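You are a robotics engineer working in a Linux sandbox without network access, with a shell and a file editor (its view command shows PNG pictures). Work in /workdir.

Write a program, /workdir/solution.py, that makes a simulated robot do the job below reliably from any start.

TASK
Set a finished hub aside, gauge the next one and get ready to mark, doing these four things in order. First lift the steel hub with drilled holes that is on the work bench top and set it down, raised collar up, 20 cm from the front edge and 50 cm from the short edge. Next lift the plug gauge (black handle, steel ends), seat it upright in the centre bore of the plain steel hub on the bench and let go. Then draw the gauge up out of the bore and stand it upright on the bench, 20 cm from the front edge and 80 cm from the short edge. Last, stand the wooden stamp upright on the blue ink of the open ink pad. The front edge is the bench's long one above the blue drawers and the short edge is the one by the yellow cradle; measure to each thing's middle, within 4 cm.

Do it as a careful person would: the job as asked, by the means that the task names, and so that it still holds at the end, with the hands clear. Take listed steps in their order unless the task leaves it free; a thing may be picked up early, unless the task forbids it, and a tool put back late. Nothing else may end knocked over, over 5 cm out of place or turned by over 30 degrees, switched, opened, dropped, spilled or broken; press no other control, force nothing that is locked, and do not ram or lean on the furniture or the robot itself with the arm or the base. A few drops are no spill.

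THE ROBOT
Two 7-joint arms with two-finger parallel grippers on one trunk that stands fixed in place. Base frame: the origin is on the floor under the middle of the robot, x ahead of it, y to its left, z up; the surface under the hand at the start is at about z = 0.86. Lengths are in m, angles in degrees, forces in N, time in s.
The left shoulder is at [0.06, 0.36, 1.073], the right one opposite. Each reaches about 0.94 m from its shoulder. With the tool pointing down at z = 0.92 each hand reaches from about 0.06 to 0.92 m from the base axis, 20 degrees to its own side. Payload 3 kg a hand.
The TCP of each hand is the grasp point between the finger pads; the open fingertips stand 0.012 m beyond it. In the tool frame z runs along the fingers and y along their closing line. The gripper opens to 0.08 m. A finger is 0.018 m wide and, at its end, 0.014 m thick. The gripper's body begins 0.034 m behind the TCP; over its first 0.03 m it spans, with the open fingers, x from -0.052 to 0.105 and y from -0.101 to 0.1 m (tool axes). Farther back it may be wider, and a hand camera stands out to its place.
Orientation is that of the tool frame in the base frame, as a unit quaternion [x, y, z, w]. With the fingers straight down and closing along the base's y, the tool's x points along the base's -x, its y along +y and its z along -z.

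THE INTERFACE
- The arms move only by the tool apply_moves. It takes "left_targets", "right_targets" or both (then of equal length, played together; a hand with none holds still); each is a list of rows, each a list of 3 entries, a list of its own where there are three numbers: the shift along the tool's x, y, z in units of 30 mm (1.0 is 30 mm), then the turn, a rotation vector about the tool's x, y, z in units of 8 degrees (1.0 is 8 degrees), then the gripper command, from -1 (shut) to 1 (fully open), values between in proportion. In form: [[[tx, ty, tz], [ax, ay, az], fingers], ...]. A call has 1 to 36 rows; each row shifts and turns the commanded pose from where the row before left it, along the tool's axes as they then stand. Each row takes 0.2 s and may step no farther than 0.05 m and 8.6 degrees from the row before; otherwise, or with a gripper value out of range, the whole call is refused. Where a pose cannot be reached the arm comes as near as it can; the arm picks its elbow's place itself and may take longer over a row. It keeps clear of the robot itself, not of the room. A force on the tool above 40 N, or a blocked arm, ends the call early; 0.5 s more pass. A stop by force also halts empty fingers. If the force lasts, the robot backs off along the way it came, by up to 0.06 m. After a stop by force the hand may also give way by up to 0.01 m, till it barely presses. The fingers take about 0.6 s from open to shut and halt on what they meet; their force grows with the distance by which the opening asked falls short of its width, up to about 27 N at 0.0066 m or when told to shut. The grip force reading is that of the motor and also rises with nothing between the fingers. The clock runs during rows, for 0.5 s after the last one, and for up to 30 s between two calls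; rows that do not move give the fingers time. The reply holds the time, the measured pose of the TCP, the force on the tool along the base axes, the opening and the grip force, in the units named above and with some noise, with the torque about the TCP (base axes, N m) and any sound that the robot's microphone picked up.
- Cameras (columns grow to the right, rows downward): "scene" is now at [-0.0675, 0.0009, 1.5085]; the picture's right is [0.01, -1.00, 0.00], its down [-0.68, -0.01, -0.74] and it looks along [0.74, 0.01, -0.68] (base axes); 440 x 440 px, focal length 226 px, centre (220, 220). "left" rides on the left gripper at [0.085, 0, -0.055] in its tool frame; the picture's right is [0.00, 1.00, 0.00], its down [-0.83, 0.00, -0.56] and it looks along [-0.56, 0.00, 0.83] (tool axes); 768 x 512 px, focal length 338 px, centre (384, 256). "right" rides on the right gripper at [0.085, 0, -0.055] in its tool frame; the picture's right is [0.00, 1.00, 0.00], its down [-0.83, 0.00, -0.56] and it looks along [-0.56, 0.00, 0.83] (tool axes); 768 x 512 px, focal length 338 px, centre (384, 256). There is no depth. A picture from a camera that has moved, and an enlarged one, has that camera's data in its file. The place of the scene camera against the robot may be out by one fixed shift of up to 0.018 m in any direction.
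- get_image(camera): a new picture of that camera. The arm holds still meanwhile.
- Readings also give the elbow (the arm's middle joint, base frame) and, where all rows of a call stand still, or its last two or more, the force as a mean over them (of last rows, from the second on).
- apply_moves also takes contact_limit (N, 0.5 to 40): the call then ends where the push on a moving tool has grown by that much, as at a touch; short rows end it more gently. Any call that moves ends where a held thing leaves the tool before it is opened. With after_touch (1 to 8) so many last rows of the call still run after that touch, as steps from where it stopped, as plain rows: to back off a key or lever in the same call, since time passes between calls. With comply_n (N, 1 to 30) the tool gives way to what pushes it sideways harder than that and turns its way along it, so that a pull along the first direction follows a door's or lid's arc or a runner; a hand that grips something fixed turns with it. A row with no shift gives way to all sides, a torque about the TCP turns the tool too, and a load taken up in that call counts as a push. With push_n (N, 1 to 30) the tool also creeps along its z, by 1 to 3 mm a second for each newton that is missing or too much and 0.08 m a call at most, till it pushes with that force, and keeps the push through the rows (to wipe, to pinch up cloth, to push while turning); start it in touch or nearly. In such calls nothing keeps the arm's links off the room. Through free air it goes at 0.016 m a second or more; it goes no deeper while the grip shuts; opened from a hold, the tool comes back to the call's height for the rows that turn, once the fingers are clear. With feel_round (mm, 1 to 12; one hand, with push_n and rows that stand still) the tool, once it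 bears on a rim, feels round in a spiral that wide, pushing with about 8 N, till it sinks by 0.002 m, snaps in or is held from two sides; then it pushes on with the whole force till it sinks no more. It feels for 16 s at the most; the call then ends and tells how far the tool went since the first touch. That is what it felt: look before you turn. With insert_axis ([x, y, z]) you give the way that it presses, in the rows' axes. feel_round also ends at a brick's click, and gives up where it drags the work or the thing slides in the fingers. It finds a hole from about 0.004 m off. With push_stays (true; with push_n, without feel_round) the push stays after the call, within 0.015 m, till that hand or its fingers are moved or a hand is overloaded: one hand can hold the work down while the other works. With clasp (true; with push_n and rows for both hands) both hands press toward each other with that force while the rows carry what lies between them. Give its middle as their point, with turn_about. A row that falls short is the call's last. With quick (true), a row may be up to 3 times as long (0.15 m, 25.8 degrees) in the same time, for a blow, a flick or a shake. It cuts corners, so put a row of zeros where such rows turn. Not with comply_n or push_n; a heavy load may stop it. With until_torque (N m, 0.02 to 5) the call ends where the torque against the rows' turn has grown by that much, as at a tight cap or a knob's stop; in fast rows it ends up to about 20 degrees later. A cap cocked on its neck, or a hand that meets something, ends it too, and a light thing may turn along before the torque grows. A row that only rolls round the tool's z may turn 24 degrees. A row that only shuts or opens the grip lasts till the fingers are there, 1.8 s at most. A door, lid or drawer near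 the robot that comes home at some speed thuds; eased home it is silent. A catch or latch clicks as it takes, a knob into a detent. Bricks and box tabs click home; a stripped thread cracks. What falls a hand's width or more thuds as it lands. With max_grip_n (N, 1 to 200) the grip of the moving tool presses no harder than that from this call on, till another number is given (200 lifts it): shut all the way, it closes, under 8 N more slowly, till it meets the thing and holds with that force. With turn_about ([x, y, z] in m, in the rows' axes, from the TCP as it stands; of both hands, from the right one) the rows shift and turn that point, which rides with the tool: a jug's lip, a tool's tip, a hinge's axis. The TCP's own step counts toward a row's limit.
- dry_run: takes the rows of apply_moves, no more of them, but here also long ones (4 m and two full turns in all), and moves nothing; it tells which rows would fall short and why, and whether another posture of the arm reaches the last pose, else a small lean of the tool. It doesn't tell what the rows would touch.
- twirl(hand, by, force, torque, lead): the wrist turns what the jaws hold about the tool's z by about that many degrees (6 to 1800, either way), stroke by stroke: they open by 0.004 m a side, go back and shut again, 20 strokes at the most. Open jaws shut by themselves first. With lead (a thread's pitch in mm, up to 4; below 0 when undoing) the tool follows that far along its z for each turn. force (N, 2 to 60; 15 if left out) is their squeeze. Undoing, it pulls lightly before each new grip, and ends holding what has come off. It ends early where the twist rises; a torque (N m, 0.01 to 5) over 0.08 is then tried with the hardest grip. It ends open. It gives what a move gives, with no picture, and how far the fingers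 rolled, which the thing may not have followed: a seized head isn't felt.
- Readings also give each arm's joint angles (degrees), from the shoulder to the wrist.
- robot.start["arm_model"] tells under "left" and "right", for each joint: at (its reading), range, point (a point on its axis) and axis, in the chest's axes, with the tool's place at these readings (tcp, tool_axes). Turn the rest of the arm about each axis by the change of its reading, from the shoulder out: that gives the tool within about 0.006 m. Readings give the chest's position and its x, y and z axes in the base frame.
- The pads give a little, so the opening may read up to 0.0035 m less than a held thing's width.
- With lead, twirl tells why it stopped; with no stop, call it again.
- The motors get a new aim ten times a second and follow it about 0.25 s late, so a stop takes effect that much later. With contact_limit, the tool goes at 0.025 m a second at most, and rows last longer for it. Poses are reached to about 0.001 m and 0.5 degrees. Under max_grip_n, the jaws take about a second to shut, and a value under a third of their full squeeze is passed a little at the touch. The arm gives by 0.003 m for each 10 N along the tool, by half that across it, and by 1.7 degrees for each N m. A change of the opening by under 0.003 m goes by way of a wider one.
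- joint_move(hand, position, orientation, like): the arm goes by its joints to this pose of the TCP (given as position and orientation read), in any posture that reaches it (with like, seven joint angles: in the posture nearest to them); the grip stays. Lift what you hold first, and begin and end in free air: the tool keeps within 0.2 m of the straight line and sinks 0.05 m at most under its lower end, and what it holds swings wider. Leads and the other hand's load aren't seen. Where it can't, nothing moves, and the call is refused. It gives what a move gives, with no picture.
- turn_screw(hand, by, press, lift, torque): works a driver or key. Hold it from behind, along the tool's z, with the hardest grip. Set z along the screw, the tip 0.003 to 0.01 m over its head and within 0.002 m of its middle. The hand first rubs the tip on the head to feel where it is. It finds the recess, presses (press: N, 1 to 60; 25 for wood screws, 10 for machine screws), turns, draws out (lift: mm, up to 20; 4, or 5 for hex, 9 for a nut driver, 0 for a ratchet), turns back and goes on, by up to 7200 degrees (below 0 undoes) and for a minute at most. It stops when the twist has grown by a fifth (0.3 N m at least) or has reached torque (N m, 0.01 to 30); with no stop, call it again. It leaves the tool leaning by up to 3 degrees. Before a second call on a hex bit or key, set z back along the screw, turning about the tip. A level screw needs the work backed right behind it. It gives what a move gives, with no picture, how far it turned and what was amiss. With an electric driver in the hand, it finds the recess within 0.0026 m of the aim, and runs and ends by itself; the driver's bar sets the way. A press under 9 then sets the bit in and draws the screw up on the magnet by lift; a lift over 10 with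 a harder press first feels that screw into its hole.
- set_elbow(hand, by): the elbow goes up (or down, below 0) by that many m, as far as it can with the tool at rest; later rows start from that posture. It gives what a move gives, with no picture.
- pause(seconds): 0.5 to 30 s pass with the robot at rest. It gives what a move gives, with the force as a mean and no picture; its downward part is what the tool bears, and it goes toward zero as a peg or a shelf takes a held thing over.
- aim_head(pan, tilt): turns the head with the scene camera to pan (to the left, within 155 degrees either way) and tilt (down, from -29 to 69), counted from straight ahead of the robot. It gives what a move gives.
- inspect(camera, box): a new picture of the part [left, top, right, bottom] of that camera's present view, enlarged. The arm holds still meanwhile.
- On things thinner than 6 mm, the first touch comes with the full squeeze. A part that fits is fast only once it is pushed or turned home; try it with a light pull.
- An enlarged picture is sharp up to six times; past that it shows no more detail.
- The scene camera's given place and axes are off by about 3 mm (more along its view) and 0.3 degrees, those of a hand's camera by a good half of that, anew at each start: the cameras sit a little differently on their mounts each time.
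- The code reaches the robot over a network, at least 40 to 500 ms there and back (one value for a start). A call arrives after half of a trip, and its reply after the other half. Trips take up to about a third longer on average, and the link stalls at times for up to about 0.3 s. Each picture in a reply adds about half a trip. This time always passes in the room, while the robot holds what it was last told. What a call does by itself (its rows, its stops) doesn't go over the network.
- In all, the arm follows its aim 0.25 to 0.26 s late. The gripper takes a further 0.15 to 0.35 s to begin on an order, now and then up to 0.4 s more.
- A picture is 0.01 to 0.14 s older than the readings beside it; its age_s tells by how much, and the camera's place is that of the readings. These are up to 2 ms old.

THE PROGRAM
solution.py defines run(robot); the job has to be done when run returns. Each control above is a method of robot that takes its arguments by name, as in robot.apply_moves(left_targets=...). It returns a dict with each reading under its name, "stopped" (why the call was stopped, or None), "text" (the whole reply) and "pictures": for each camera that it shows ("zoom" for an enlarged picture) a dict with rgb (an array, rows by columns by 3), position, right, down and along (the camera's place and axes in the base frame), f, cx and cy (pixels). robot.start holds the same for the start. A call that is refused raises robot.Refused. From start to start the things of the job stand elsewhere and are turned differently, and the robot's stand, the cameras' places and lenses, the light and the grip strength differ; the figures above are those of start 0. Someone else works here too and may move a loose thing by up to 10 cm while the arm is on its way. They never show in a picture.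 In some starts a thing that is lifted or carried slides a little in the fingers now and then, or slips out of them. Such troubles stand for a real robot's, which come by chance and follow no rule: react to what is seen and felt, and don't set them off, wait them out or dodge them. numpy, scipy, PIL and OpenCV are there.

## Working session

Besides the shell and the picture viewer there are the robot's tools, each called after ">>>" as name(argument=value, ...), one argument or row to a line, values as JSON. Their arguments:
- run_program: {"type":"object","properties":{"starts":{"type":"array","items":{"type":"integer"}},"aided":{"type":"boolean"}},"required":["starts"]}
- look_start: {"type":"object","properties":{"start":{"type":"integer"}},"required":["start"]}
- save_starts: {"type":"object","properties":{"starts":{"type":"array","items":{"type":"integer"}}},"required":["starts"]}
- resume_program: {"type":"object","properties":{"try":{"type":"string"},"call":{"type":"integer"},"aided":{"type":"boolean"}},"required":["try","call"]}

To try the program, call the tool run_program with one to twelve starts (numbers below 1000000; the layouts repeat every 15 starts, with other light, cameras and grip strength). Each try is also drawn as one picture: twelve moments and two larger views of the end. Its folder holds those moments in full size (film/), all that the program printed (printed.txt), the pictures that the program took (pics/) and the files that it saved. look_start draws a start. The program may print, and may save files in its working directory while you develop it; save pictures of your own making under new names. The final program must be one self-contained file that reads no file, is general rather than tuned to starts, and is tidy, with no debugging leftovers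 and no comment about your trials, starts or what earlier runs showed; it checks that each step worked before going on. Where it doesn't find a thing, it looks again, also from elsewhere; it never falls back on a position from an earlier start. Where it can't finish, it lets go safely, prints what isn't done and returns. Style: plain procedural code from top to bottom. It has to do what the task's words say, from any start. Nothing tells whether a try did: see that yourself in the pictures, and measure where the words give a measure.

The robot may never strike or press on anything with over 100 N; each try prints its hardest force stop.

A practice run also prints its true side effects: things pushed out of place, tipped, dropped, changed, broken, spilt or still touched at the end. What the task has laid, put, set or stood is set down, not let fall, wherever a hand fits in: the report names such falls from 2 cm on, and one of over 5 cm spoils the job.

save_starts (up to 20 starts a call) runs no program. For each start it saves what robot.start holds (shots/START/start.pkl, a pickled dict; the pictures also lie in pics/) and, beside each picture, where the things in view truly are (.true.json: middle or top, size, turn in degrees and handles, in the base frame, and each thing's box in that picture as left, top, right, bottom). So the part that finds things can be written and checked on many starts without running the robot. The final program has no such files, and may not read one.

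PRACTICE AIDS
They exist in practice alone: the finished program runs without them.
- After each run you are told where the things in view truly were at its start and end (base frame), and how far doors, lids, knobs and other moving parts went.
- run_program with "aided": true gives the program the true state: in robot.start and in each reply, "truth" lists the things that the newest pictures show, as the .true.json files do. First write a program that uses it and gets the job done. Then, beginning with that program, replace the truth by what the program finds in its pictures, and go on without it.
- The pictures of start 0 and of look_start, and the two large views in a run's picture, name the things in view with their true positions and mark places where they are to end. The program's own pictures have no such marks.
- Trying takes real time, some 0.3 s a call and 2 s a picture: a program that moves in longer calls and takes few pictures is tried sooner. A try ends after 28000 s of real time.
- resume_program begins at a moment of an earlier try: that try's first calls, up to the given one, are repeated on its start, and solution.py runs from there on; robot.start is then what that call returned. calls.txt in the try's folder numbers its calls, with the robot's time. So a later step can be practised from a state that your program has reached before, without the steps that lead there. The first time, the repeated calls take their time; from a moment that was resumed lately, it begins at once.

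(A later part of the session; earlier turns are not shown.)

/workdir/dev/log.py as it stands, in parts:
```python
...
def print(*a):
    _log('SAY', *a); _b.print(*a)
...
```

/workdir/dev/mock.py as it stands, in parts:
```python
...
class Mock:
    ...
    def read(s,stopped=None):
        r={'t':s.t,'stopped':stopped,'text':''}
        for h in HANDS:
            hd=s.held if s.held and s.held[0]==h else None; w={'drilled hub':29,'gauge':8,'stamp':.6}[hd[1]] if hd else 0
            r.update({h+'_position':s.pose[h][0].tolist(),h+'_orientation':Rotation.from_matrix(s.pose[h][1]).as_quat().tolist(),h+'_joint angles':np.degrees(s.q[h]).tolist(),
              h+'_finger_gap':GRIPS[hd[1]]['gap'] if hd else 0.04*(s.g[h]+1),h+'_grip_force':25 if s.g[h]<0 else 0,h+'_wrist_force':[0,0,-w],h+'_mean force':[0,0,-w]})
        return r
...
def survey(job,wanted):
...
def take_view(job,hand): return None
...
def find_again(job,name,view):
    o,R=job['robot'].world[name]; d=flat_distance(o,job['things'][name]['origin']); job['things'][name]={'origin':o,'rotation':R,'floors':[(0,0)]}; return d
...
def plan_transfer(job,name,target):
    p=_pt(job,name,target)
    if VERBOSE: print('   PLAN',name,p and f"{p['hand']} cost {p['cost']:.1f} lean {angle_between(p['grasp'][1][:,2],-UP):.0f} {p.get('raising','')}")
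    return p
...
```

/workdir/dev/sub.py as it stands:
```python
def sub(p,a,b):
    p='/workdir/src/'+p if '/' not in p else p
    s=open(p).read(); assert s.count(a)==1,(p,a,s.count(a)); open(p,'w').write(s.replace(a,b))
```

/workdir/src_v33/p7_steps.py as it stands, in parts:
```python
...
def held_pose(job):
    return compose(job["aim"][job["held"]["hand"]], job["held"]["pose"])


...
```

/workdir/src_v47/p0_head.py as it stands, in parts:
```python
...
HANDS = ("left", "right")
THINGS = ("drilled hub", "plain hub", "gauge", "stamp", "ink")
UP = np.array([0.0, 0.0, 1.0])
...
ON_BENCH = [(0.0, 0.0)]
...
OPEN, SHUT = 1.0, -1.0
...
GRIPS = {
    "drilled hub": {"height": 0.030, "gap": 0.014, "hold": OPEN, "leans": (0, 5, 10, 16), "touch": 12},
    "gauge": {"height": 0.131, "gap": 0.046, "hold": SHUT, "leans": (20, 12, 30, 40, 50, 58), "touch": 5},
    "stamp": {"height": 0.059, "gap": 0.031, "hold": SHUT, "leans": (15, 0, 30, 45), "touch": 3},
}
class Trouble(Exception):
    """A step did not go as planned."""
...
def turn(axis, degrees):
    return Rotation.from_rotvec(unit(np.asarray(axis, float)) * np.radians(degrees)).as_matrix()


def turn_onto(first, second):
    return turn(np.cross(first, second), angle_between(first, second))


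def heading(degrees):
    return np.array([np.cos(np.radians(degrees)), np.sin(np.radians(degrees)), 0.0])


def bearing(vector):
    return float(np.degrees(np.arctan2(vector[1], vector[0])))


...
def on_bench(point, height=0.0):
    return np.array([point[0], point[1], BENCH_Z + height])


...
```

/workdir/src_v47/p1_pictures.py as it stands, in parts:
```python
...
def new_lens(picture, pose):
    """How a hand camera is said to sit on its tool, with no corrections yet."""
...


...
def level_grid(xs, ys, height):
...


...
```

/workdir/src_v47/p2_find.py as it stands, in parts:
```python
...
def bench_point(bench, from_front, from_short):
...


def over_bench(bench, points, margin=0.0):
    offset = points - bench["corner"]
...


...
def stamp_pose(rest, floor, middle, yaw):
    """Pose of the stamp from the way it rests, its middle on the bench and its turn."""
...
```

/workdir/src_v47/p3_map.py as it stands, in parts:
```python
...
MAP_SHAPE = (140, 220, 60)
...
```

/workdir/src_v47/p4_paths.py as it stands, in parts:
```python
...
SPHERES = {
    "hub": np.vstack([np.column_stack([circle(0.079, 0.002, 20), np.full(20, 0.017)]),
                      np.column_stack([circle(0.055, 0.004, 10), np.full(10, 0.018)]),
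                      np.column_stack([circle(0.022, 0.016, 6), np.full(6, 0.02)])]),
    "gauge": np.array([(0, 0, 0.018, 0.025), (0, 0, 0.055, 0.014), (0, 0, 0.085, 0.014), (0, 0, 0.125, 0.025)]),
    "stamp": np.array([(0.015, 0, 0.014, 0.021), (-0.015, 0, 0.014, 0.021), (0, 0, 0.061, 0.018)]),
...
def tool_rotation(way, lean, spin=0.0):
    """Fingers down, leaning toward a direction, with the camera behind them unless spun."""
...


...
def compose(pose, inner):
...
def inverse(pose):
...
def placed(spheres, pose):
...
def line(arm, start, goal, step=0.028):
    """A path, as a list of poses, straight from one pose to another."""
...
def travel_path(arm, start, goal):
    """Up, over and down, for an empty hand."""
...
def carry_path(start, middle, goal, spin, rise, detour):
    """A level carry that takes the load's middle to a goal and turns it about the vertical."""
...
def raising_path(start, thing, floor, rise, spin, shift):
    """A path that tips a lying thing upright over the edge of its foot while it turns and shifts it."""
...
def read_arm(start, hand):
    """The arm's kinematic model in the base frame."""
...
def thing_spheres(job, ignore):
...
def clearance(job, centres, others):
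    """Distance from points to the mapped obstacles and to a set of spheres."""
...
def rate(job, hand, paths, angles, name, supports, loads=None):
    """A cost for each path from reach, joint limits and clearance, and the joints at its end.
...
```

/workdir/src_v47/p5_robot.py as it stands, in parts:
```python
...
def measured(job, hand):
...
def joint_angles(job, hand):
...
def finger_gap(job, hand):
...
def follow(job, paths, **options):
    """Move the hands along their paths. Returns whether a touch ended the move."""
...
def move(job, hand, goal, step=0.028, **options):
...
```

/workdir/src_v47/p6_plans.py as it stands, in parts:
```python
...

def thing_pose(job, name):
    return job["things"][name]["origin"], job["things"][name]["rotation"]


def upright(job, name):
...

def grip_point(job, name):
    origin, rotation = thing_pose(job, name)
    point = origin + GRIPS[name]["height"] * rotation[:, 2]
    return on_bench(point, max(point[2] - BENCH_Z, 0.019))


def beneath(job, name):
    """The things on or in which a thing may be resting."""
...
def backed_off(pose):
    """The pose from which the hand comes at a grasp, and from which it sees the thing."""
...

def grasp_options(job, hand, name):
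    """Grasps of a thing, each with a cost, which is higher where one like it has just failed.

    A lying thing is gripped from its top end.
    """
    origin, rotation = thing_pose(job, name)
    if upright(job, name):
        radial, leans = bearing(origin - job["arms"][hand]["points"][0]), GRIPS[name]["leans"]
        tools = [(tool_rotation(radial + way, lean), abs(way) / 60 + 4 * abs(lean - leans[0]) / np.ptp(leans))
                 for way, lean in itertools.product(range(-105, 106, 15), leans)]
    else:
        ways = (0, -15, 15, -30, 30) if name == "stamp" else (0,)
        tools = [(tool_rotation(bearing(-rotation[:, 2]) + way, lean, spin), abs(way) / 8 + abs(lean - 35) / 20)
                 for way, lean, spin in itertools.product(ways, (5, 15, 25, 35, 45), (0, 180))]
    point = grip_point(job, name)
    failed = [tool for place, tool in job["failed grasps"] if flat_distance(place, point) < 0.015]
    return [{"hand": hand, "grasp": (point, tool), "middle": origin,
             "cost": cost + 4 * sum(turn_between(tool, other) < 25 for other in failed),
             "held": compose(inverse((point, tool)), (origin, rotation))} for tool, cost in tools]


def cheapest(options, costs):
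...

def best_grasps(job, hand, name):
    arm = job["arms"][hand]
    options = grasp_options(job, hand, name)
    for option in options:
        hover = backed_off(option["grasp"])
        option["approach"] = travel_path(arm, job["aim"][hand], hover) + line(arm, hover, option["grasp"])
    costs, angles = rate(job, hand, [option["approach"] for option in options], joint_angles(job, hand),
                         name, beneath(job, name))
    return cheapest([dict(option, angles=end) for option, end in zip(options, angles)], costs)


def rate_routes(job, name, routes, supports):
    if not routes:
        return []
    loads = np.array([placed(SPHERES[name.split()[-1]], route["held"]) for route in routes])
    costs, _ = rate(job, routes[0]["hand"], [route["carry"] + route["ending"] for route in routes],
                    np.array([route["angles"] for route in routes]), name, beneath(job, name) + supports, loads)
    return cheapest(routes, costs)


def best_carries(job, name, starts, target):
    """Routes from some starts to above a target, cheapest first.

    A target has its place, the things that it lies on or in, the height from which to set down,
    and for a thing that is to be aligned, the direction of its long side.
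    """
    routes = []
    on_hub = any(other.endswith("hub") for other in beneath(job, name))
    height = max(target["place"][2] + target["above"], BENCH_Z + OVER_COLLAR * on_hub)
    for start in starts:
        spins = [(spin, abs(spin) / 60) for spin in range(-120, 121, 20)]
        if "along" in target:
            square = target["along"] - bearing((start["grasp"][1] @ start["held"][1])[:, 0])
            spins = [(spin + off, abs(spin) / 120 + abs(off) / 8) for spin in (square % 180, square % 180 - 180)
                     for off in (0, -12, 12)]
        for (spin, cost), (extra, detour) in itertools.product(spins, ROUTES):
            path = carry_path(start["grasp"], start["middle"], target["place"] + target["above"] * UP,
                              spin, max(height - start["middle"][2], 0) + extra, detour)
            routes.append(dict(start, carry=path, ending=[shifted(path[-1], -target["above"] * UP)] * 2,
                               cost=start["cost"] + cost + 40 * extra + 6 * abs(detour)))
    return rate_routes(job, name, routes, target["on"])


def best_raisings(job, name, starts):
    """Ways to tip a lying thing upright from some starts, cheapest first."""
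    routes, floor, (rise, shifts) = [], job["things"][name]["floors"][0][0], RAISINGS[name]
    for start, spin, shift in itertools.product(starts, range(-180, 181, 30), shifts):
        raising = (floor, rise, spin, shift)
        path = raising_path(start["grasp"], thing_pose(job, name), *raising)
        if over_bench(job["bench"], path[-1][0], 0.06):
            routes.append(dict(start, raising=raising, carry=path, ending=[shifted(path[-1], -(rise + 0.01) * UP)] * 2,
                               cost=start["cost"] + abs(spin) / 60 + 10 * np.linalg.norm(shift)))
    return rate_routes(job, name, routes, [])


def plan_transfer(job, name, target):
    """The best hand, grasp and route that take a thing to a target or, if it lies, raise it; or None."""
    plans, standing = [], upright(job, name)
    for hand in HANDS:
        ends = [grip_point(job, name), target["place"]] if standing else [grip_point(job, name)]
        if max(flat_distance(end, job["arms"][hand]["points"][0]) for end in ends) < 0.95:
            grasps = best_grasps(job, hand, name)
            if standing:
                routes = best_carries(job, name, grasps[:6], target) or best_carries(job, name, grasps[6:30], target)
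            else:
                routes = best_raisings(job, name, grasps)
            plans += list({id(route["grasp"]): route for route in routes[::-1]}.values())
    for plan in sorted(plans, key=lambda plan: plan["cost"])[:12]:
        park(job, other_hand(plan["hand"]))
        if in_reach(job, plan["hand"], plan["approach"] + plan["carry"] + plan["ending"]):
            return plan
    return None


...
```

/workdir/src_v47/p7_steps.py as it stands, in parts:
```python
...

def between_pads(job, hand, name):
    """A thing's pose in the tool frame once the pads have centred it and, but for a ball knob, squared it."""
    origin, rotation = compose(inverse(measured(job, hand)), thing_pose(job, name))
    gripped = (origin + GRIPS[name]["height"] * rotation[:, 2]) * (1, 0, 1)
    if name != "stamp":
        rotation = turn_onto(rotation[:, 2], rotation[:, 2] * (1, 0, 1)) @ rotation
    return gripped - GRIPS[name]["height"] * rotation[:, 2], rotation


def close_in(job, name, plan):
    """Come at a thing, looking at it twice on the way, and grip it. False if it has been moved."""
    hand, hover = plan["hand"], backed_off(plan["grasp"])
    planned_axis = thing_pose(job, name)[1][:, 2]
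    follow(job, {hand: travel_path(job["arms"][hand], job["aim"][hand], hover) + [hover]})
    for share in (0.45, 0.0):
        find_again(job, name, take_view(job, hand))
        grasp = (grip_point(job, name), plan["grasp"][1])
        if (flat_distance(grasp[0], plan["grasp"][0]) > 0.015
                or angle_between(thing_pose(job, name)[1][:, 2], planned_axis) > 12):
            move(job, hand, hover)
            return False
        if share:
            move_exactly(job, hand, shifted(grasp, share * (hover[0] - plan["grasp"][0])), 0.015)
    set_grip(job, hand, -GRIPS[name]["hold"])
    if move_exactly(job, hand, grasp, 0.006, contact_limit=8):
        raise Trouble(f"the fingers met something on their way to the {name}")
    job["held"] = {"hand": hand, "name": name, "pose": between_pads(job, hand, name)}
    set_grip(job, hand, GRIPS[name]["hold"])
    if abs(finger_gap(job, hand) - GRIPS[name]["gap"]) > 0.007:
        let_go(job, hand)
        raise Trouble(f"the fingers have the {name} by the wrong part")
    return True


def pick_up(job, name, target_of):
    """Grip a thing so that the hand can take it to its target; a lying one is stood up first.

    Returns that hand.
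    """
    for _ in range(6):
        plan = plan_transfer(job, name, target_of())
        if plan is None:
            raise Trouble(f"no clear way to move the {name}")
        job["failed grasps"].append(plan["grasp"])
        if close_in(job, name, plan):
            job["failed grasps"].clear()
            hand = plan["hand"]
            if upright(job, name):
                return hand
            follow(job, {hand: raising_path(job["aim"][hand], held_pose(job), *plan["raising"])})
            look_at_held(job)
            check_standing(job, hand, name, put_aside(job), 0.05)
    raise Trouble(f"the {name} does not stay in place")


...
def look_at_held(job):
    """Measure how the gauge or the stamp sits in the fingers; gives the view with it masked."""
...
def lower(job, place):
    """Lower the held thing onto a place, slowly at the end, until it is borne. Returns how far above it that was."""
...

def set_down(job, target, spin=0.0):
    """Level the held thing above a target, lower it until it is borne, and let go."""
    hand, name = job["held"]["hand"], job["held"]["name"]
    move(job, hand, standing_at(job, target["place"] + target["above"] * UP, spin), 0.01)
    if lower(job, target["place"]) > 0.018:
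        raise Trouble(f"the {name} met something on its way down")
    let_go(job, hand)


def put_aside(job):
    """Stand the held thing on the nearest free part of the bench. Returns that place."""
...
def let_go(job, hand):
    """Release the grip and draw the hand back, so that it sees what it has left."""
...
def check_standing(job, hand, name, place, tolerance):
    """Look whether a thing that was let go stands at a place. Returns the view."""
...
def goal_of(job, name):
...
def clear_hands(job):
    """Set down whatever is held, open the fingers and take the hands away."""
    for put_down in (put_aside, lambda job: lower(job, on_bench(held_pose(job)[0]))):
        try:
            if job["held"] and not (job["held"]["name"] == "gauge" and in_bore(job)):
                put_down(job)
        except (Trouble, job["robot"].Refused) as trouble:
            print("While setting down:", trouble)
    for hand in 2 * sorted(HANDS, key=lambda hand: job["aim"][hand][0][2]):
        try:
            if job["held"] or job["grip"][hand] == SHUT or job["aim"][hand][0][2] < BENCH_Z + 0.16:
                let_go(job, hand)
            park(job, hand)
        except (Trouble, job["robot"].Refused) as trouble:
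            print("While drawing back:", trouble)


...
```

View /workdir/runs/057_start105/pics/080_left.png

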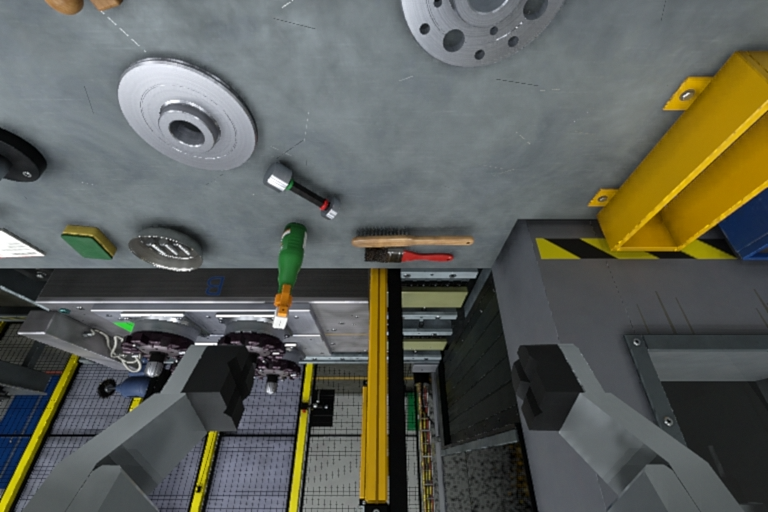

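```bash
cd /workdir && cat runs/057_start105/pics/080_left.json; cat dev/load.py; sed -n 60,120p dev/mock.py; ls shots | tr '\n' ' '; ls data
```

```text
{"position": [0.3199, 0.2109, 1.3124], "right": [-0.0008, 1.0, -0.0031], "down": [0.5251, 0.003, 0.851], "along": [0.8511, -0.0009, -0.5251], "f": 338.4, "cx": 384.0, "cy": 256.0, "age_s": 0.039}import pickle,glob,numpy as np,cv2,time,sys
np.set_printoptions(precision=4,suppress=True,linewidth=200)
exec(''.join(open(f).read() for f in sorted(glob.glob('/workdir/src/p*.py'))))
def start_lens(st,h):
    m=st['arm_model'][h]; C=np.array(st['chest axes']).T
    pose=(np.array(st[h+'_position']),Rotation.from_matrix(C@np.array(m['tool_axes']).T).as_matrix())
    return new_lens(st['pictures'][h],pose)
_job_survey_views=survey_views
def survey_views(s,cal=True):
    d=pickle.load(open(f'/workdir/data/survey{s}.pkl','rb')); st=pickle.load(open(f'/workdir/shots/{s}/start.pkl','rb'))
    out=[];lens={}
    for h in HANDS:
        V=[v[1] for v in d['views'] if v[0]==h]
        lens[h]=start_lens(st,h)
        lens[h].update(calibrate_lens([make_view(v,0.08,lens[h]) for v in V],lens[h]))
        if not cal: lens[h]['shift']*=0
        out.append([make_view(v,0.08,lens[h]) for v in V])
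    return out,d['truth'],lens
def show(name,ims,cols=2,flip=True):
    ims=[np.clip(i,0,255).astype(np.uint8) for i in ims]
    ims=[np.dstack([i]*3) if i.ndim==2 else i for i in ims]
    if flip: ims=[i[::-1,::-1] for i in ims]
    while len(ims)%cols: ims.append(ims[0]*0)
    cv2.imwrite(f'/workdir/dev/{name}.png',np.vstack([np.hstack(ims[i:i+cols]) for i in range(0,len(ims),cols)])[...,::-1])
def mm(a,b): return np.round((np.array(a[:2])-np.array(b[:2]))*1000,1)
_sv=survey_views
def take_view(job,hand): return None
def look_at_held(job): return None
def fit_bore(view,origin): return origin
def find_again(job,name,view):
    o,R=job['robot'].world[name]; d=flat_distance(o,job['things'][name]['origin']); job['things'][name]={'origin':o,'rotation':R,'floors':[(0,0)]}; return d
_pt=plan_transfer
def plan_transfer(job,name,target):
    p=_pt(job,name,target)
    if VERBOSE: print('   PLAN',name,p and f"{p['hand']} cost {p['cost']:.1f} lean {angle_between(p['grasp'][1][:,2],-UP):.0f} {p.get('raising','')}")
    return p
VERBOSE=True
if __name__=='__main__' and len(sys.argv)>1 and sys.argv[1].isdigit():
    for n in map(int,sys.argv[1:]):
        t0=time.time(); m=Mock(n); print('start',n); run(m); print('  t',round(m.t),'calls',m.calls,'cpu',round(time.time()-t0))
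0 1 10 11 12 13 14 2 3 4 5 6 7 8 9 job0.pkl
job1.pkl
job10.pkl
job11.pkl
job12.pkl
job13.pkl
job14.pkl
job2.pkl
job3.pkl
job4.pkl
job5.pkl
job6.pkl
job7.pkl
job8.pkl
job9.pkl
map0.pkl
map1.pkl
map10.pkl
map11.pkl
map12.pkl
map13.pkl
map14.pkl
map2.pkl
map3.pkl
map4.pkl
map5.pkl
map6.pkl
map7.pkl
map8.pkl
map9.pkl
survey0.pkl
survey1.pkl
survey10.pkl
survey11.pkl
survey12.pkl
survey13.pkl
survey14.pkl
survey2.pkl
survey3.pkl
survey4.pkl
survey5.pkl
survey6.pkl
survey7.pkl
survey8.pkl
survey9.pkl
```

```bash
cd /workdir && nproc && free -g | head -2 && cat > dev/cover.py <<'EOF'
# how often is there a plan for a thing that lies where it may have been dropped
import sys
_args=sys.argv[1:]; sys.argv=sys.argv[:1]
exec(open('/workdir/dev/mock.py').read())
VERBOSE=False
def fresh(n):
    robot=Mock(n); start=robot.start
    job = {"robot": robot, "reading": start, "held": None, "things": {}, "unseen": THINGS, "surveys": 0,
           "field": np.ones(MAP_SHAPE, np.float32), "failed grasps": [],
           "grip": dict.fromkeys(HANDS, OPEN), "arms": {hand: read_arm(start, hand) for hand in HANDS}}
    job["aim"] = {hand: (measured(job, hand)[0], job["arms"][hand]["tool"]) for hand in HANDS}
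    job["lens"] = {hand: new_lens(start["pictures"][hand], job["aim"][hand]) for hand in HANDS}
    survey(job,THINGS); return job
def cases(job,name,count,rng):
    T=job['things']; T['drilled hub']=dict(T['drilled hub'],origin=goal_of(job,'drilled hub'))
    if name=='stamp': T['gauge']=dict(T['gauge'],origin=goal_of(job,'gauge'))
    pts=[T['gauge']['origin'],T['plain hub']['origin'],goal_of(job,'gauge')] if name=='gauge' else [T['stamp']['origin'],on_bench(T['ink']['origin'])]
    out=[]
    while len(out)<count:
        k=rng.integers(len(pts)-1); u=rng.uniform(0,1)**1.5; foot=pts[k]+(pts[k+1]-pts[k])*u+np.r_[rng.normal(0,0.02,2),0]
        way=rng.uniform(0,360)
        if name=='gauge':
            ax=heading(way); pose=(on_bench(foot+0.023*ax,0.0229),turn_onto(UP,ax))
        else:
            pose=stamp_pose('on side' if rng.random()<0.8 else 'on end',(0,0),foot[:2],way)
        sp=placed(SPHERES[name],pose)
        if (clearance(job,sp[:,:3],thing_spheres(job,[name]))-sp[:,3]).min()>-0.002: out.append(pose)
    return out
if __name__=='__main__':
    name,count=_args[0],int(_args[1])
    for n in map(int,_args[2:]):
        job=fresh(n); rng=np.random.default_rng(n); res=[]; t0=time.time()
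        park=lambda job,hand:None
        for pose in cases(job,name,count,rng):
            job['things'][name]={'origin':pose[0],'rotation':pose[1],'floors':[(0,0)]}
            p=plan_transfer(job,name,None)
            res.append((pose,p and p['cost'],p and ('raising' in p)))
        bad=[f"({p[0][0]+0.07*p[1][0,2]:.2f},{p[0][1]+0.07*p[1][1,2]:.2f} {bearing(p[1][:,2]):.0f})" for p,c,r in res if c is None]
        print(n,'none',len(bad),'high',sum(c is not None and c>15 for p,c,r in res),'shift',sum(r is False for p,c,r in res),'of',count,f'{time.time()-t0:.0f}s',' '.join(bad),flush=True)
EOF
export OMP_NUM_THREADS=1 OPENBLAS_NUM_THREADS=1; time (seq 0 14 | xargs -P $(nproc) -n 1 python dev/cover.py gauge 24 | sort -n)
```

```text
2
               total        used        free      shared  buff/cache   available
Mem:               3           0           3           0           0           3
0 none 8 high 5 shift 0 of 24 10s (0.84,-0.01 -24) (0.82,0.01 -87) (0.84,-0.02 -69) (0.80,-0.05 -65) (0.57,0.02 21) (0.67,0.03 180) (0.80,-0.09 -59) (0.84,-0.01 -53)
1 none 10 high 4 shift 0 of 24 9s (0.89,-0.10 14) (0.80,-0.08 -70) (0.79,-0.07 40) (0.83,0.09 54) (0.83,-0.07 10) (0.73,-0.08 12) (0.84,-0.10 -17) (0.82,-0.08 8) (0.84,0.11 33) (0.84,-0.06 -26)
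2 none 11 high 2 shift 0 of 24 9s (0.95,-0.16 -39) (0.80,-0.16 -143) (0.81,-0.09 162) (0.91,-0.15 -23) (0.96,-0.10 -7) (0.77,-0.03 132) (0.95,-0.05 38) (0.91,-0.16 -12) (0.80,-0.18 -134) (0.80,-0.17 -145) (0.85,-0.14 25)
3 none 0 high 2 shift 0 of 24 13s 
4 none 2 high 2 shift 0 of 24 11s (0.53,-0.18 180) (0.60,-0.15 -106)
5 none 4 high 3 shift 0 of 24 11s (0.77,0.08 38) (0.56,-0.05 -160) (0.75,0.05 7) (0.60,-0.03 -159)
6 none 4 high 0 shift 0 of 24 10s (0.74,-0.05 50) (0.79,-0.02 91) (0.76,-0.04 -33) (0.76,-0.04 -13)
7 none 2 high 2 shift 0 of 24 12s (0.48,0.12 160) (0.55,-0.14 -60)
8 none 1 high 1 shift 0 of 24 12s (0.49,-0.07 148)
9 none 9 high 0 shift 0 of 24 10s (0.77,-0.01 -4) (0.87,0.00 3) (0.78,0.04 56) (0.83,0.07 40) (0.81,-0.01 -31) (0.76,0.05 116) (0.70,-0.15 -85) (0.82,-0.01 -25) (0.81,0.03 31)
10 none 12 high 1 shift 0 of 24 9s (0.97,0.13 62) (0.92,0.25 128) (0.84,0.16 -164) (0.96,-0.09 -8) (0.96,0.15 70) (0.84,0.15 113) (1.06,0.12 -20) (0.86,0.08 129) (1.06,0.12 -7) (0.82,0.10 -155) (0.93,0.22 95) (0.88,0.21 131)
11 none 0 high 2 shift 0 of 24 13s 
12 none 8 high 0 shift 0 of 24 9s (0.85,0.06 -37) (0.89,0.10 -28) (0.89,0.08 -31) (0.87,0.08 -46) (0.86,0.18 4) (0.87,0.10 -5) (0.53,-0.10 -127) (0.88,0.08 -36)
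13 none 3 high 0 shift 0 of 24 12s (0.79,-0.10 11) (0.61,-0.13 -123) (0.75,-0.11 -26)
14 none 20 high 1 shift 0 of 24 7s (0.59,-0.16 -95) (0.85,-0.02 -89) (0.76,-0.09 -1) (0.76,-0.07 82) (0.91,-0.01 -1) (0.90,-0.04 -71) (0.72,-0.11 -25) (0.75,0.03 -157) (0.92,0.01 24) (0.79,-0.08 -100) (0.81,0.07 103) (0.95,0.08 17) (0.95,0.08 36) (0.71,-0.04 27) (0.77,0.03 -175) (0.79,-0.06 -134) (0.91,-0.01 -2) (0.78,0.07 145) (0.91,0.10 60) (0.81,0.16 148)
real	2m46.577s
user	2m43.733s
sys	0m2.451s
```

```bash
cd /workdir && cat > dev/cover2.py <<'EOF'
import sys
_a=sys.argv[1:]; sys.argv=sys.argv[:1]+['x','0']
__name__='lib'
exec(open('/workdir/dev/cover.py').read())
park=lambda job,hand:None
def open_spot(job,name):
    wish=bench_point(job['bench'],0.25,0.85); steps=np.linspace(-0.21,0.21,15)
    spots=level_grid(wish[0]+steps,wish[1]+steps,0.0).reshape(-1,3)
    room=clearance(job,spots+0.02*UP,thing_spheres(job,[name]))
    merit=np.minimum(room,0.16)-0.2*np.linalg.norm(spots-wish,axis=1)+over_bench(job['bench'],spots,0.14)
    return spots[np.argmax(merit)],room[np.argmax(merit)]
def shifts(job,name,kind):
    origin,rotation=thing_pose(job,name); axis=rotation[:,2]; best=None
    height,leans,rolls,above={'mid':(0.062,(0,-10,10,-18,18),(0,),0.026),'midroll':(0.062,(0,-15,15),(-24,-12,12,24),0.026),
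        'foot':(0.015,(15,25,35,45,55),(0,),0.002),'top':(0.131,(-15,-25,-35,-45,-55),(0,),0.002),
        'footroll':(0.015,(15,25,35,45,55),(-15,15),0.002),'toproll':(0.131,(-15,-25,-35,-45,-55),(-15,15),0.002)}[kind]
    point=origin+height*axis; spot,_=open_spot(job,name)
    for hand in HANDS:
        arm=job['arms'][hand]
        tools=[(turn(axis,roll)@tool_rotation(bearing(axis),lean,spin),abs(roll)/12) for lean,roll,spin in itertools.product(leans,rolls,(0,180))]
        options=[{'hand':hand,'grasp':(point+0.003*UP,tool),'middle':on_bench(origin+0.07*axis),'cost':c,'held':compose(inverse((point+0.003*UP,tool)),(origin,rotation))} for tool,c in tools]
        for o in options:
            hover=backed_off(o['grasp']); o['approach']=travel_path(arm,job['aim'][hand],hover)+line(arm,hover,o['grasp'])
        costs,angles=rate(job,hand,[o['approach'] for o in options],joint_angles(job,hand),name,beneath(job,name))
        g=cheapest([dict(o,angles=e) for o,e in zip(options,angles)],costs)
        global beneath_,ROUTES
        keepR=ROUTES; keepB=globals()['beneath']
        if above<0.01: ROUTES=ROUTES[:5]; globals()['beneath']=lambda job,name:[]
        r=best_carries(job,name,g[:6],{'place':spot,'on':[],'above':above})
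        ROUTES=keepR; globals()['beneath']=keepB
        if r and (best is None or r[0]['cost']<best): best=r[0]['cost']
    return best
name,count=_a[0],int(_a[1])
for n in map(int,_a[2:]):
    job=fresh(n); rng=np.random.default_rng(n)
    for pose in cases(job,name,count,rng):
        job['things'][name]={'origin':pose[0],'rotation':pose[1],'floors':[(0,0)]}
        p=plan_transfer(job,name,None)
        if p is None or p['cost']>15:
            r={k:shifts(job,name,k) for k in ('mid','midroll','foot','top','footroll','toproll')}
            print(n,f"({pose[0][0]+0.07*pose[1][0,2]:.2f},{pose[0][1]+0.07*pose[1][1,2]:5.2f} {bearing(pose[1][:,2]):4.0f})",'raise',p and round(p['cost']),' '.join(f"{k}={v if v is None else round(v)}" for k,v in r.items()),flush=True)
    print(n,'spot',open_spot(job,name))
EOF
export OMP_NUM_THREADS=1 OPENBLAS_NUM_THREADS=1; time (seq 0 14 | xargs -P 2 -n 1 python dev/cover2.py gauge 24 | sort -n -s > /tmp/c2.txt); grep spot /tmp/c2.txt | cut -c1-90; python - <<'EOF'
import re
L=[l for l in open('/tmp/c2.txt') if 'raise None' in l]
K=('mid','midroll','foot','top','footroll','toproll')
R=[{k:v!='None' for k,v in re.findall(r'(\w+)=(\S+)',l)} for l in L]
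print(len(R))
for combo in (['mid'],['mid','midroll'],['foot'],['foot','top'],['mid','foot'],['mid','midroll','foot'],['mid','midroll','foot','top'],K): print(combo,sum(not any(r[k] for k in combo) for r in R))
for l,r in zip(L,R):
    if not (r['mid'] or r['midroll']): print(l.strip().replace('=None','-'))
EOF
```

```text
0 spot (array([0.432, 0.06 , 0.86 ]), np.float64(0.15133103462045175))
1 spot (array([ 0.59, -0.02,  0.86]), np.float64(0.1611132360048299))
2 spot (array([ 0.44 , -0.004,  0.86 ]), np.float64(0.1569846284820311))
3 spot (array([0.53 , 0.058, 0.86 ]), np.float64(0.1653534025063156))
4 spot (array([ 0.55, -0.02,  0.86]), np.float64(0.17210099085796188))
5 spot (array([0.54 , 0.058, 0.86 ]), np.float64(0.14414208557762118))
6 spot (array([0.62 , 0.018, 0.86 ]), np.float64(0.1705614174387354))
7 spot (array([ 0.432, -0.082,  0.86 ]), np.float64(0.16713808089084328))
8 spot (array([0.63, 0.04, 0.86]), np.float64(0.16085637698884409))
9 spot (array([0.622, 0.02 , 0.86 ]), np.float64(0.17778578429571903))
10 spot (array([0.53 , 0.078, 0.86 ]), np.float64(0.15656242664437064))
11 spot (array([ 0.642, -0.092,  0.86 ]), np.float64(0.17265914871919508))
12 spot (array([ 0.57 , -0.142,  0.86 ]), np.float64(0.14588095313085103))
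13 spot (array([ 0.52, -0.03,  0.86]), np.float64(0.21139340877400248))
14 spot (array([0.65, 0.03, 0.86]), np.float64(0.1670288870071422))
94
['mid'] 25
['mid', 'midroll'] 18
['foot'] 32
['foot', 'top'] 16
['mid', 'foot'] 13
['mid', 'midroll', 'foot'] 9
['mid', 'midroll', 'foot', 'top'] 9
('mid', 'midroll', 'foot', 'top', 'footroll', 'toproll') 9
2 (0.95,-0.16  -39) raise None mid- midroll- foot- top- footroll- toproll-
2 (0.91,-0.15  -23) raise None mid- midroll- foot=50 top- footroll=36 toproll-
2 (0.96,-0.10   -7) raise None mid- midroll- foot- top- footroll- toproll-
2 (0.95,-0.05   38) raise None mid- midroll- foot- top- footroll- toproll-
2 (0.91,-0.16  -12) raise None mid- midroll- foot=20 top- footroll=21 toproll-
10 (0.97, 0.13   62) raise None mid- midroll- foot- top- footroll- toproll-
10 (0.96,-0.09   -8) raise None mid- midroll- foot=37 top- footroll=20 toproll-
10 (0.96, 0.15   70) raise None mid- midroll- foot- top- footroll- toproll-
10 (1.06, 0.12  -20) raise None mid- midroll- foot- top- footroll- toproll-
10 (1.06, 0.12   -7) raise None mid- midroll- foot- top- footroll- toproll-
12 (0.89, 0.08  -31) raise None mid- midroll- foot=25 top- footroll=17 toproll-
14 (0.91,-0.01   -1) raise None mid- midroll- foot=1 top- footroll=2 toproll-
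14 (0.90,-0.04  -71) raise None mid- midroll- foot=3 top- footroll=1 toproll-
14 (0.92, 0.01   24) raise None mid- midroll- foot=5 top- footroll=5 toproll-
14 (0.95, 0.08   17) raise None mid- midroll- foot=1 top- footroll=1 toproll-
14 (0.95, 0.08   36) raise None mid- midroll- foot- top- footroll- toproll-
14 (0.91,-0.01   -2) raise None mid- midroll- foot=0 top- footroll=1 toproll-
14 (0.91, 0.10   60) raise None mid- midroll- foot- top- footroll- toproll-
real	8m0.524s
user	13m38.898s
sys	0m41.441s
```

```bash
cd /workdir && cat > dev/cover3.py <<'EOF'
import sys
_a=sys.argv[1:]; sys.argv=sys.argv[:1]+['x','0']
__name__='lib'
exec(open('/workdir/dev/cover.py').read())
park=lambda job,hand:None
src=open('/workdir/dev/cover2.py').read(); exec(src[src.index('def open_spot'):src.index('def shifts')])
for n in map(int,_a):
    job=fresh(n); cases(job,'gauge',0,None); spot,room=open_spot(job,'gauge'); out=[]
    for way in range(-180,180,30):
        ax=heading(way); job['things']['gauge']={'origin':on_bench(spot-0.07*ax,0.0229),'rotation':turn_onto(UP,ax),'floors':[(0,0)]}
        p=plan_transfer(job,'gauge',None); out.append('  -' if p is None else f"{p['cost']:3.0f}")
    print(n,np.round(spot[:2],2),' '.join(out),flush=True)
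EOF
export OMP_NUM_THREADS=1 OPENBLAS_NUM_THREADS=1; time (seq 0 14 | xargs -P 2 -n 1 python dev/cover3.py | sort -n -s); time (seq 0 14 | xargs -P 2 -n 1 python dev/cover.py stamp 8 | sort -n)
```

```text
0 [0.43 0.06]   0   0   4   2   3   3   1   1   2   1   0   0
1 [ 0.59 -0.02]   1   0   0   1   2   2   1   1   1   1   0   0
2 [ 0.44 -0.  ]   0   0   0   0   1   2   1   1   1   0   0   0
3 [0.53 0.06]   1   0   1   1   1   2   2   1   2   1   0   0
4 [ 0.55 -0.02]   1   0   0   1   2   1   1   1   1   0   0   0
5 [0.54 0.06]   1   2   1   2   2   2   1   1   1   2   0   0
6 [0.62 0.02]   2   1   1   1   2   1   1   1   1   1   0   1
7 [ 0.43 -0.08]   0   0   0   1   1   1   2   1   1   0   0   0
8 [0.63 0.04]   1   1   0   0   1   1   1   1   1   2   0   0
9 [0.62 0.02]   1   0   0   1   1   1   1   1   1   1   0   0
10 [0.53 0.08]   1   0   0   0   1   2   1   1   1   1   0   0
11 [ 0.64 -0.09]   2   1   1   1   1   1   2   2   1   0   0   1
12 [ 0.57 -0.14]   2   4   1   2   1   1   2   1   1   0   4   2
13 [ 0.52 -0.03]   0   0   0   0   1   1   1   1   1   0   0   0
14 [0.65 0.03]   1   1   0   1   1   1   2   1   1   1   0   0
Still running in the background as job /tmp/bash_jobs.1000/56926284d09e (pid 26582).
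real	1m2.739s
user	1m58.211s
sys	0m1.146s
```

```bash
cd /workdir && cat /tmp/bash_jobs.1000/56926284d09e/stdout | tail -15; cat dev/sub.py; ps aux | grep cover | head -5
```

```text
0 [0.43 0.06]   0   0   4   2   3   3   1   1   2   1   0   0
1 [ 0.59 -0.02]   1   0   0   1   2   2   1   1   1   1   0   0
2 [ 0.44 -0.  ]   0   0   0   0   1   2   1   1   1   0   0   0
3 [0.53 0.06]   1   0   1   1   1   2   2   1   2   1   0   0
4 [ 0.55 -0.02]   1   0   0   1   2   1   1   1   1   0   0   0
5 [0.54 0.06]   1   2   1   2   2   2   1   1   1   2   0   0
6 [0.62 0.02]   2   1   1   1   2   1   1   1   1   1   0   1
7 [ 0.43 -0.08]   0   0   0   1   1   1   2   1   1   0   0   0
8 [0.63 0.04]   1   1   0   0   1   1   1   1   1   2   0   0
9 [0.62 0.02]   1   0   0   1   1   1   1   1   1   1   0   0
10 [0.53 0.08]   1   0   0   0   1   2   1   1   1   1   0   0
11 [ 0.64 -0.09]   2   1   1   1   1   1   2   2   1   0   0   1
12 [ 0.57 -0.14]   2   4   1   2   1   1   2   1   1   0   4   2
13 [ 0.52 -0.03]   0   0   0   0   1   1   1   1   1   0   0   0
14 [0.65 0.03]   1   1   0   1   1   1   2   1   1   1   0   0
def sub(p,a,b):
    p='/workdir/src/'+p if '/' not in p else p
    s=open(p).read(); assert s.count(a)==1,(p,a,s.count(a)); open(p,'w').write(s.replace(a,b))
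agent    26606  0.0  0.0   3528  2408 ?        S    06:14   0:00 xargs -P 2 -n 1 python dev/cover.py stamp 8
agent    26644  0.0  0.0   4320  2696 ?        S    06:24   0:00 grep cover
```

```bash
tail -15 /tmp/bash_jobs.1000/56926284d09e/stdout
```

```text
0 none 0 high 0 shift 0 of 8 94s 
1 none 0 high 2 shift 0 of 8 75s 
2 none 0 high 2 shift 0 of 8 47s 
3 none 0 high 0 shift 0 of 8 74s 
4 none 0 high 0 shift 0 of 8 89s 
5 none 0 high 2 shift 0 of 8 88s 
6 none 0 high 0 shift 0 of 8 89s 
7 none 0 high 0 shift 0 of 8 80s 
8 none 1 high 0 shift 0 of 8 77s (0.57,-0.15 70)
9 none 0 high 5 shift 0 of 8 62s 
10 none 1 high 0 shift 0 of 8 79s (0.68,0.01 153)
11 none 0 high 6 shift 0 of 8 77s 
12 none 0 high 0 shift 0 of 8 74s 
13 none 0 high 0 shift 0 of 8 97s 
14 none 0 high 0 shift 0 of 8 89s 
```

```bash
cd /workdir && cat > /tmp/edit1.py <<'EOF'
import sys; sys.path.insert(0,'/workdir/dev')
from sub import sub
f='p6_plans.py'
sub(f,'''

def thing_pose(job, name):''','''
# Grips that haul a lying thing to open bench where it has no room to be raised: how far up it they are, the gap
# there, the leans of the hand toward its top, and the lifts. Held by its plug, the gauge can only be drawn along.
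HAULS = {"gauge": [{"height": 0.062, "gap": 0.021, "leans": (0, -10, 10, -18, 18), "lifts": (0.02, 0.05, 0.1)},
                   {"height": 0.015, "gap": 0.046, "leans": (15, 25, 35, 45, 55), "lifts": (0.002,)}],
         "stamp": [{"height": 0.059, "gap": 0.031, "leans": (0, -20, 20, -40), "lifts": (0.02, 0.05, 0.1)}]}
HAUL_COST = 8


def thing_pose(job, name):''')
sub(f,'''def grip_point(job, name):
    origin, rotation = thing_pose(job, name)
    point = origin + GRIPS[name]["height"] * rotation[:, 2]
''','''def grip_point(job, name, grip=None):
    origin, rotation = thing_pose(job, name)
    point = origin + (grip or GRIPS[name])["height"] * rotation[:, 2]
''')
sub(f,'''def grasp_options(job, hand, name):
    """Grasps of a thing, each with a cost, which is higher where one like it has just failed.

    A lying thing is gripped from its top end.
    """
    origin, rotation = thing_pose(job, name)
    if upright(job, name):
        radial, leans = bearing(origin - job["arms"][hand]["points"][0]), GRIPS[name]["leans"]
        tools = [(tool_rotation(radial + way, lean), abs(way) / 60 + 4 * abs(lean - leans[0]) / np.ptp(leans))
                 for way, lean in itertools.product(range(-105, 106, 15), leans)]
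    else:
''','''def grasp_options(job, hand, name, grip):
    """Grasps of a thing, each with a cost, which is higher where one like it has just failed.

    To be raised, a lying thing is gripped from its top end.
    """
    (origin, rotation), leans = thing_pose(job, name), grip["leans"]
    if upright(job, name):
        radial = bearing(origin - job["arms"][hand]["points"][0])
        tools = [(tool_rotation(radial + way, lean), abs(way) / 60 + 4 * abs(lean - leans[0]) / np.ptp(leans))
                 for way, lean in itertools.product(range(-105, 106, 15), leans)]
    elif grip in HAULS[name]:
        tools = [(tool_rotation(bearing(rotation[:, 2]), lean, spin), HAUL_COST + abs(lean) / 10)
                 for lean, spin in itertools.product(leans, (0, 180))]
    else:
''')
sub(f,'''    point = grip_point(job, name)
    failed =''','''    point = grip_point(job, name, grip)
    failed =''')
sub(f,'''    return [{"hand": hand, "grasp": (point, tool), "middle": origin,''','''    return [{"hand": hand, "grip": grip, "grasp": (point, tool), "middle": origin,''')
sub(f,'''def best_grasps(job, hand, name):
    arm = job["arms"][hand]
    options = grasp_options(job, hand, name)
''','''def best_grasps(job, hand, name, grip):
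    arm = job["arms"][hand]
    options = grasp_options(job, hand, name, grip)
''')
sub(f,'''name, beneath(job, name) + supports, loads)''','''name, supports, loads)''')
sub(f,'''    return rate_routes(job, name, routes, target["on"])''','''    return rate_routes(job, name, routes, beneath(job, name) + target["on"])''')
sub(f,'''    return rate_routes(job, name, routes, [])
''','''    return rate_routes(job, name, routes, beneath(job, name))


def open_place(job, name):
    """A place on the bench with room all round, where both arms reach."""
    steps = np.linspace(-0.21, 0.21, 15)
    wish = bench_point(job["bench"], 0.25, 0.85)
    spots = level_grid(wish[0] + steps, wish[1] + steps, 0.0).reshape(-1, 3)
    room = clearance(job, spots + 0.02 * UP, thing_spheres(job, [name]))
    merit = np.minimum(room, 0.16) - 0.2 * np.linalg.norm(spots - wish, axis=1) + over_bench(job["bench"], spots, 0.14)
    return spots[np.argmax(merit)]


def best_hauls(job, hand, name, grip):
    """Grasps and routes that take a lying thing, still lying, to open bench, cheapest first."""
    routes, floors = [], job["things"][name]["floors"][0]
    middle = on_bench(job["things"][name]["origin"] + grip_point(job, name), 0) / (2, 2, 1) + min(floors) * UP
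    goal = open_place(job, name) + grip["lifts"][0] * UP
    for start, spin, lift, detour in itertools.product(best_grasps(job, hand, name, grip)[:4], range(-90, 91, 30),
                                                       grip["lifts"], (0, 0.07, -0.07, 0.15, -0.15)):
        haul = (middle, goal, spin, lift, detour)
        routes.append(dict(start, haul=haul, carry=carry_path(start["grasp"], *haul), ending=[],
                           cost=start["cost"] + abs(spin) / 60 + 40 * lift + 6 * abs(detour)))
    return rate_routes(job, name, routes, [])
''')
sub(f,'''    """The best hand, grasp and route that take a thing to a target or, if it lies, raise it; or None."""''',
'''    """The best hand, grasp and route that take a thing to a target or, if it lies, raise or haul it; or None."""''')
sub(f,'''            grasps = best_grasps(job, hand, name)
''','''            grasps = best_grasps(job, hand, name, GRIPS[name])
''')
sub(f,'''                routes = best_raisings(job, name, grasps)
''','''                routes = best_raisings(job, name, grasps)
                routes += [route for grip in HAULS[name] for route in best_hauls(job, hand, name, grip)]
''')
sub(f,'''        ends = [grip_point(job, name), target["place"]] if standing else [grip_point(job, name)]
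''','''        ends = [grip_point(job, name), target["place"]] if standing else [job["things"][name]["origin"]]
''')
f='p7_steps.py'
sub(f,'''def between_pads(job, hand, name):''','''def between_pads(job, hand, name, grip):''')
sub(f,'''    gripped = (origin + GRIPS[name]["height"] * rotation[:, 2]) * (1, 0, 1)''','''    gripped = (origin + grip["height"] * rotation[:, 2]) * (1, 0, 1)''')
sub(f,'''    return gripped - GRIPS[name]["height"] * rotation[:, 2], rotation''','''    return gripped - grip["height"] * rotation[:, 2], rotation''')
sub(f,'''    hand, hover = plan["hand"], backed_off(plan["grasp"])''','''    hand, grip, hover = plan["hand"], plan["grip"], backed_off(plan["grasp"])''')
sub(f,'''        grasp = (grip_point(job, name), plan["grasp"][1])''','''        grasp = (grip_point(job, name, grip), plan["grasp"][1])''')
sub(f,'''between_pads(job, hand, name)}''','''between_pads(job, hand, name, grip)}''')
sub(f,'''    if abs(finger_gap(job, hand) - GRIPS[name]["gap"]) > 0.007:''','''    if abs(finger_gap(job, hand) - grip["gap"]) > 0.007:''')
sub(f,'''            follow(job, {hand: raising_path(job["aim"][hand], held_pose(job), *plan["raising"])})
            look_at_held(job)
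            check_standing(job, hand, name, put_aside(job), 0.05)
''','''            if "haul" in plan:
                follow(job, {hand: carry_path(job["aim"][hand], *plan["haul"])})
                lay_down(job)
                job["things"][name] = dict(zip(("origin", "rotation"), held_pose(job)), floors=ON_BENCH)
                let_go(job, hand)
                find_again(job, name, take_view(job, hand))
            else:
                follow(job, {hand: raising_path(job["aim"][hand], held_pose(job), *plan["raising"])})
                look_at_held(job)
                check_standing(job, hand, name, put_aside(job), 0.05)
''')
sub(f,'''def set_down(job, target, spin=0.0):''','''def lay_down(job):
    """Lower the held thing, turned as it is, until it is borne."""
    hand, name = job["held"]["hand"], job["held"]["name"]
    position, rotation = job["aim"][hand]
    if not move(job, hand, (on_bench(position, 0.008), rotation), 0.0015, contact_limit=GRIPS[name]["touch"]):
        raise Trouble(f"nothing bears the {name}")


def set_down(job, target, spin=0.0):''')
sub(f,'''    for put_down in (put_aside, lambda job: lower(job, on_bench(held_pose(job)[0]))):
        try:''','''    lying = job["held"] and held_pose(job)[1][2, 2] < 0.7
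    for put_down in [lay_down] if lying else [put_aside, lay_down]:
        try:''')
EOF
python /tmp/edit1.py && sed -i "s/{p.get('raising','')}/{p.get('raising',p.get('haul',''))}/" dev/mock.py && dev/build.sh && awk 'length>120' src/*.py; export OMP_NUM_THREADS=1 OPENBLAS_NUM_THREADS=1; time (echo 0 14 | xargs -P 2 -n 1 python dev/cover.py gauge 24 | sort -n)
```

```text
1882 solution.py
0 none 1 high 6 shift 12 of 24 44s (0.67,0.03 180)
14 none 3 high 4 shift 17 of 24 35s (0.85,-0.02 -89) (0.95,0.08 36) (0.91,0.10 60)
real	0m44.391s
user	1m13.948s
sys	0m5.529s
```

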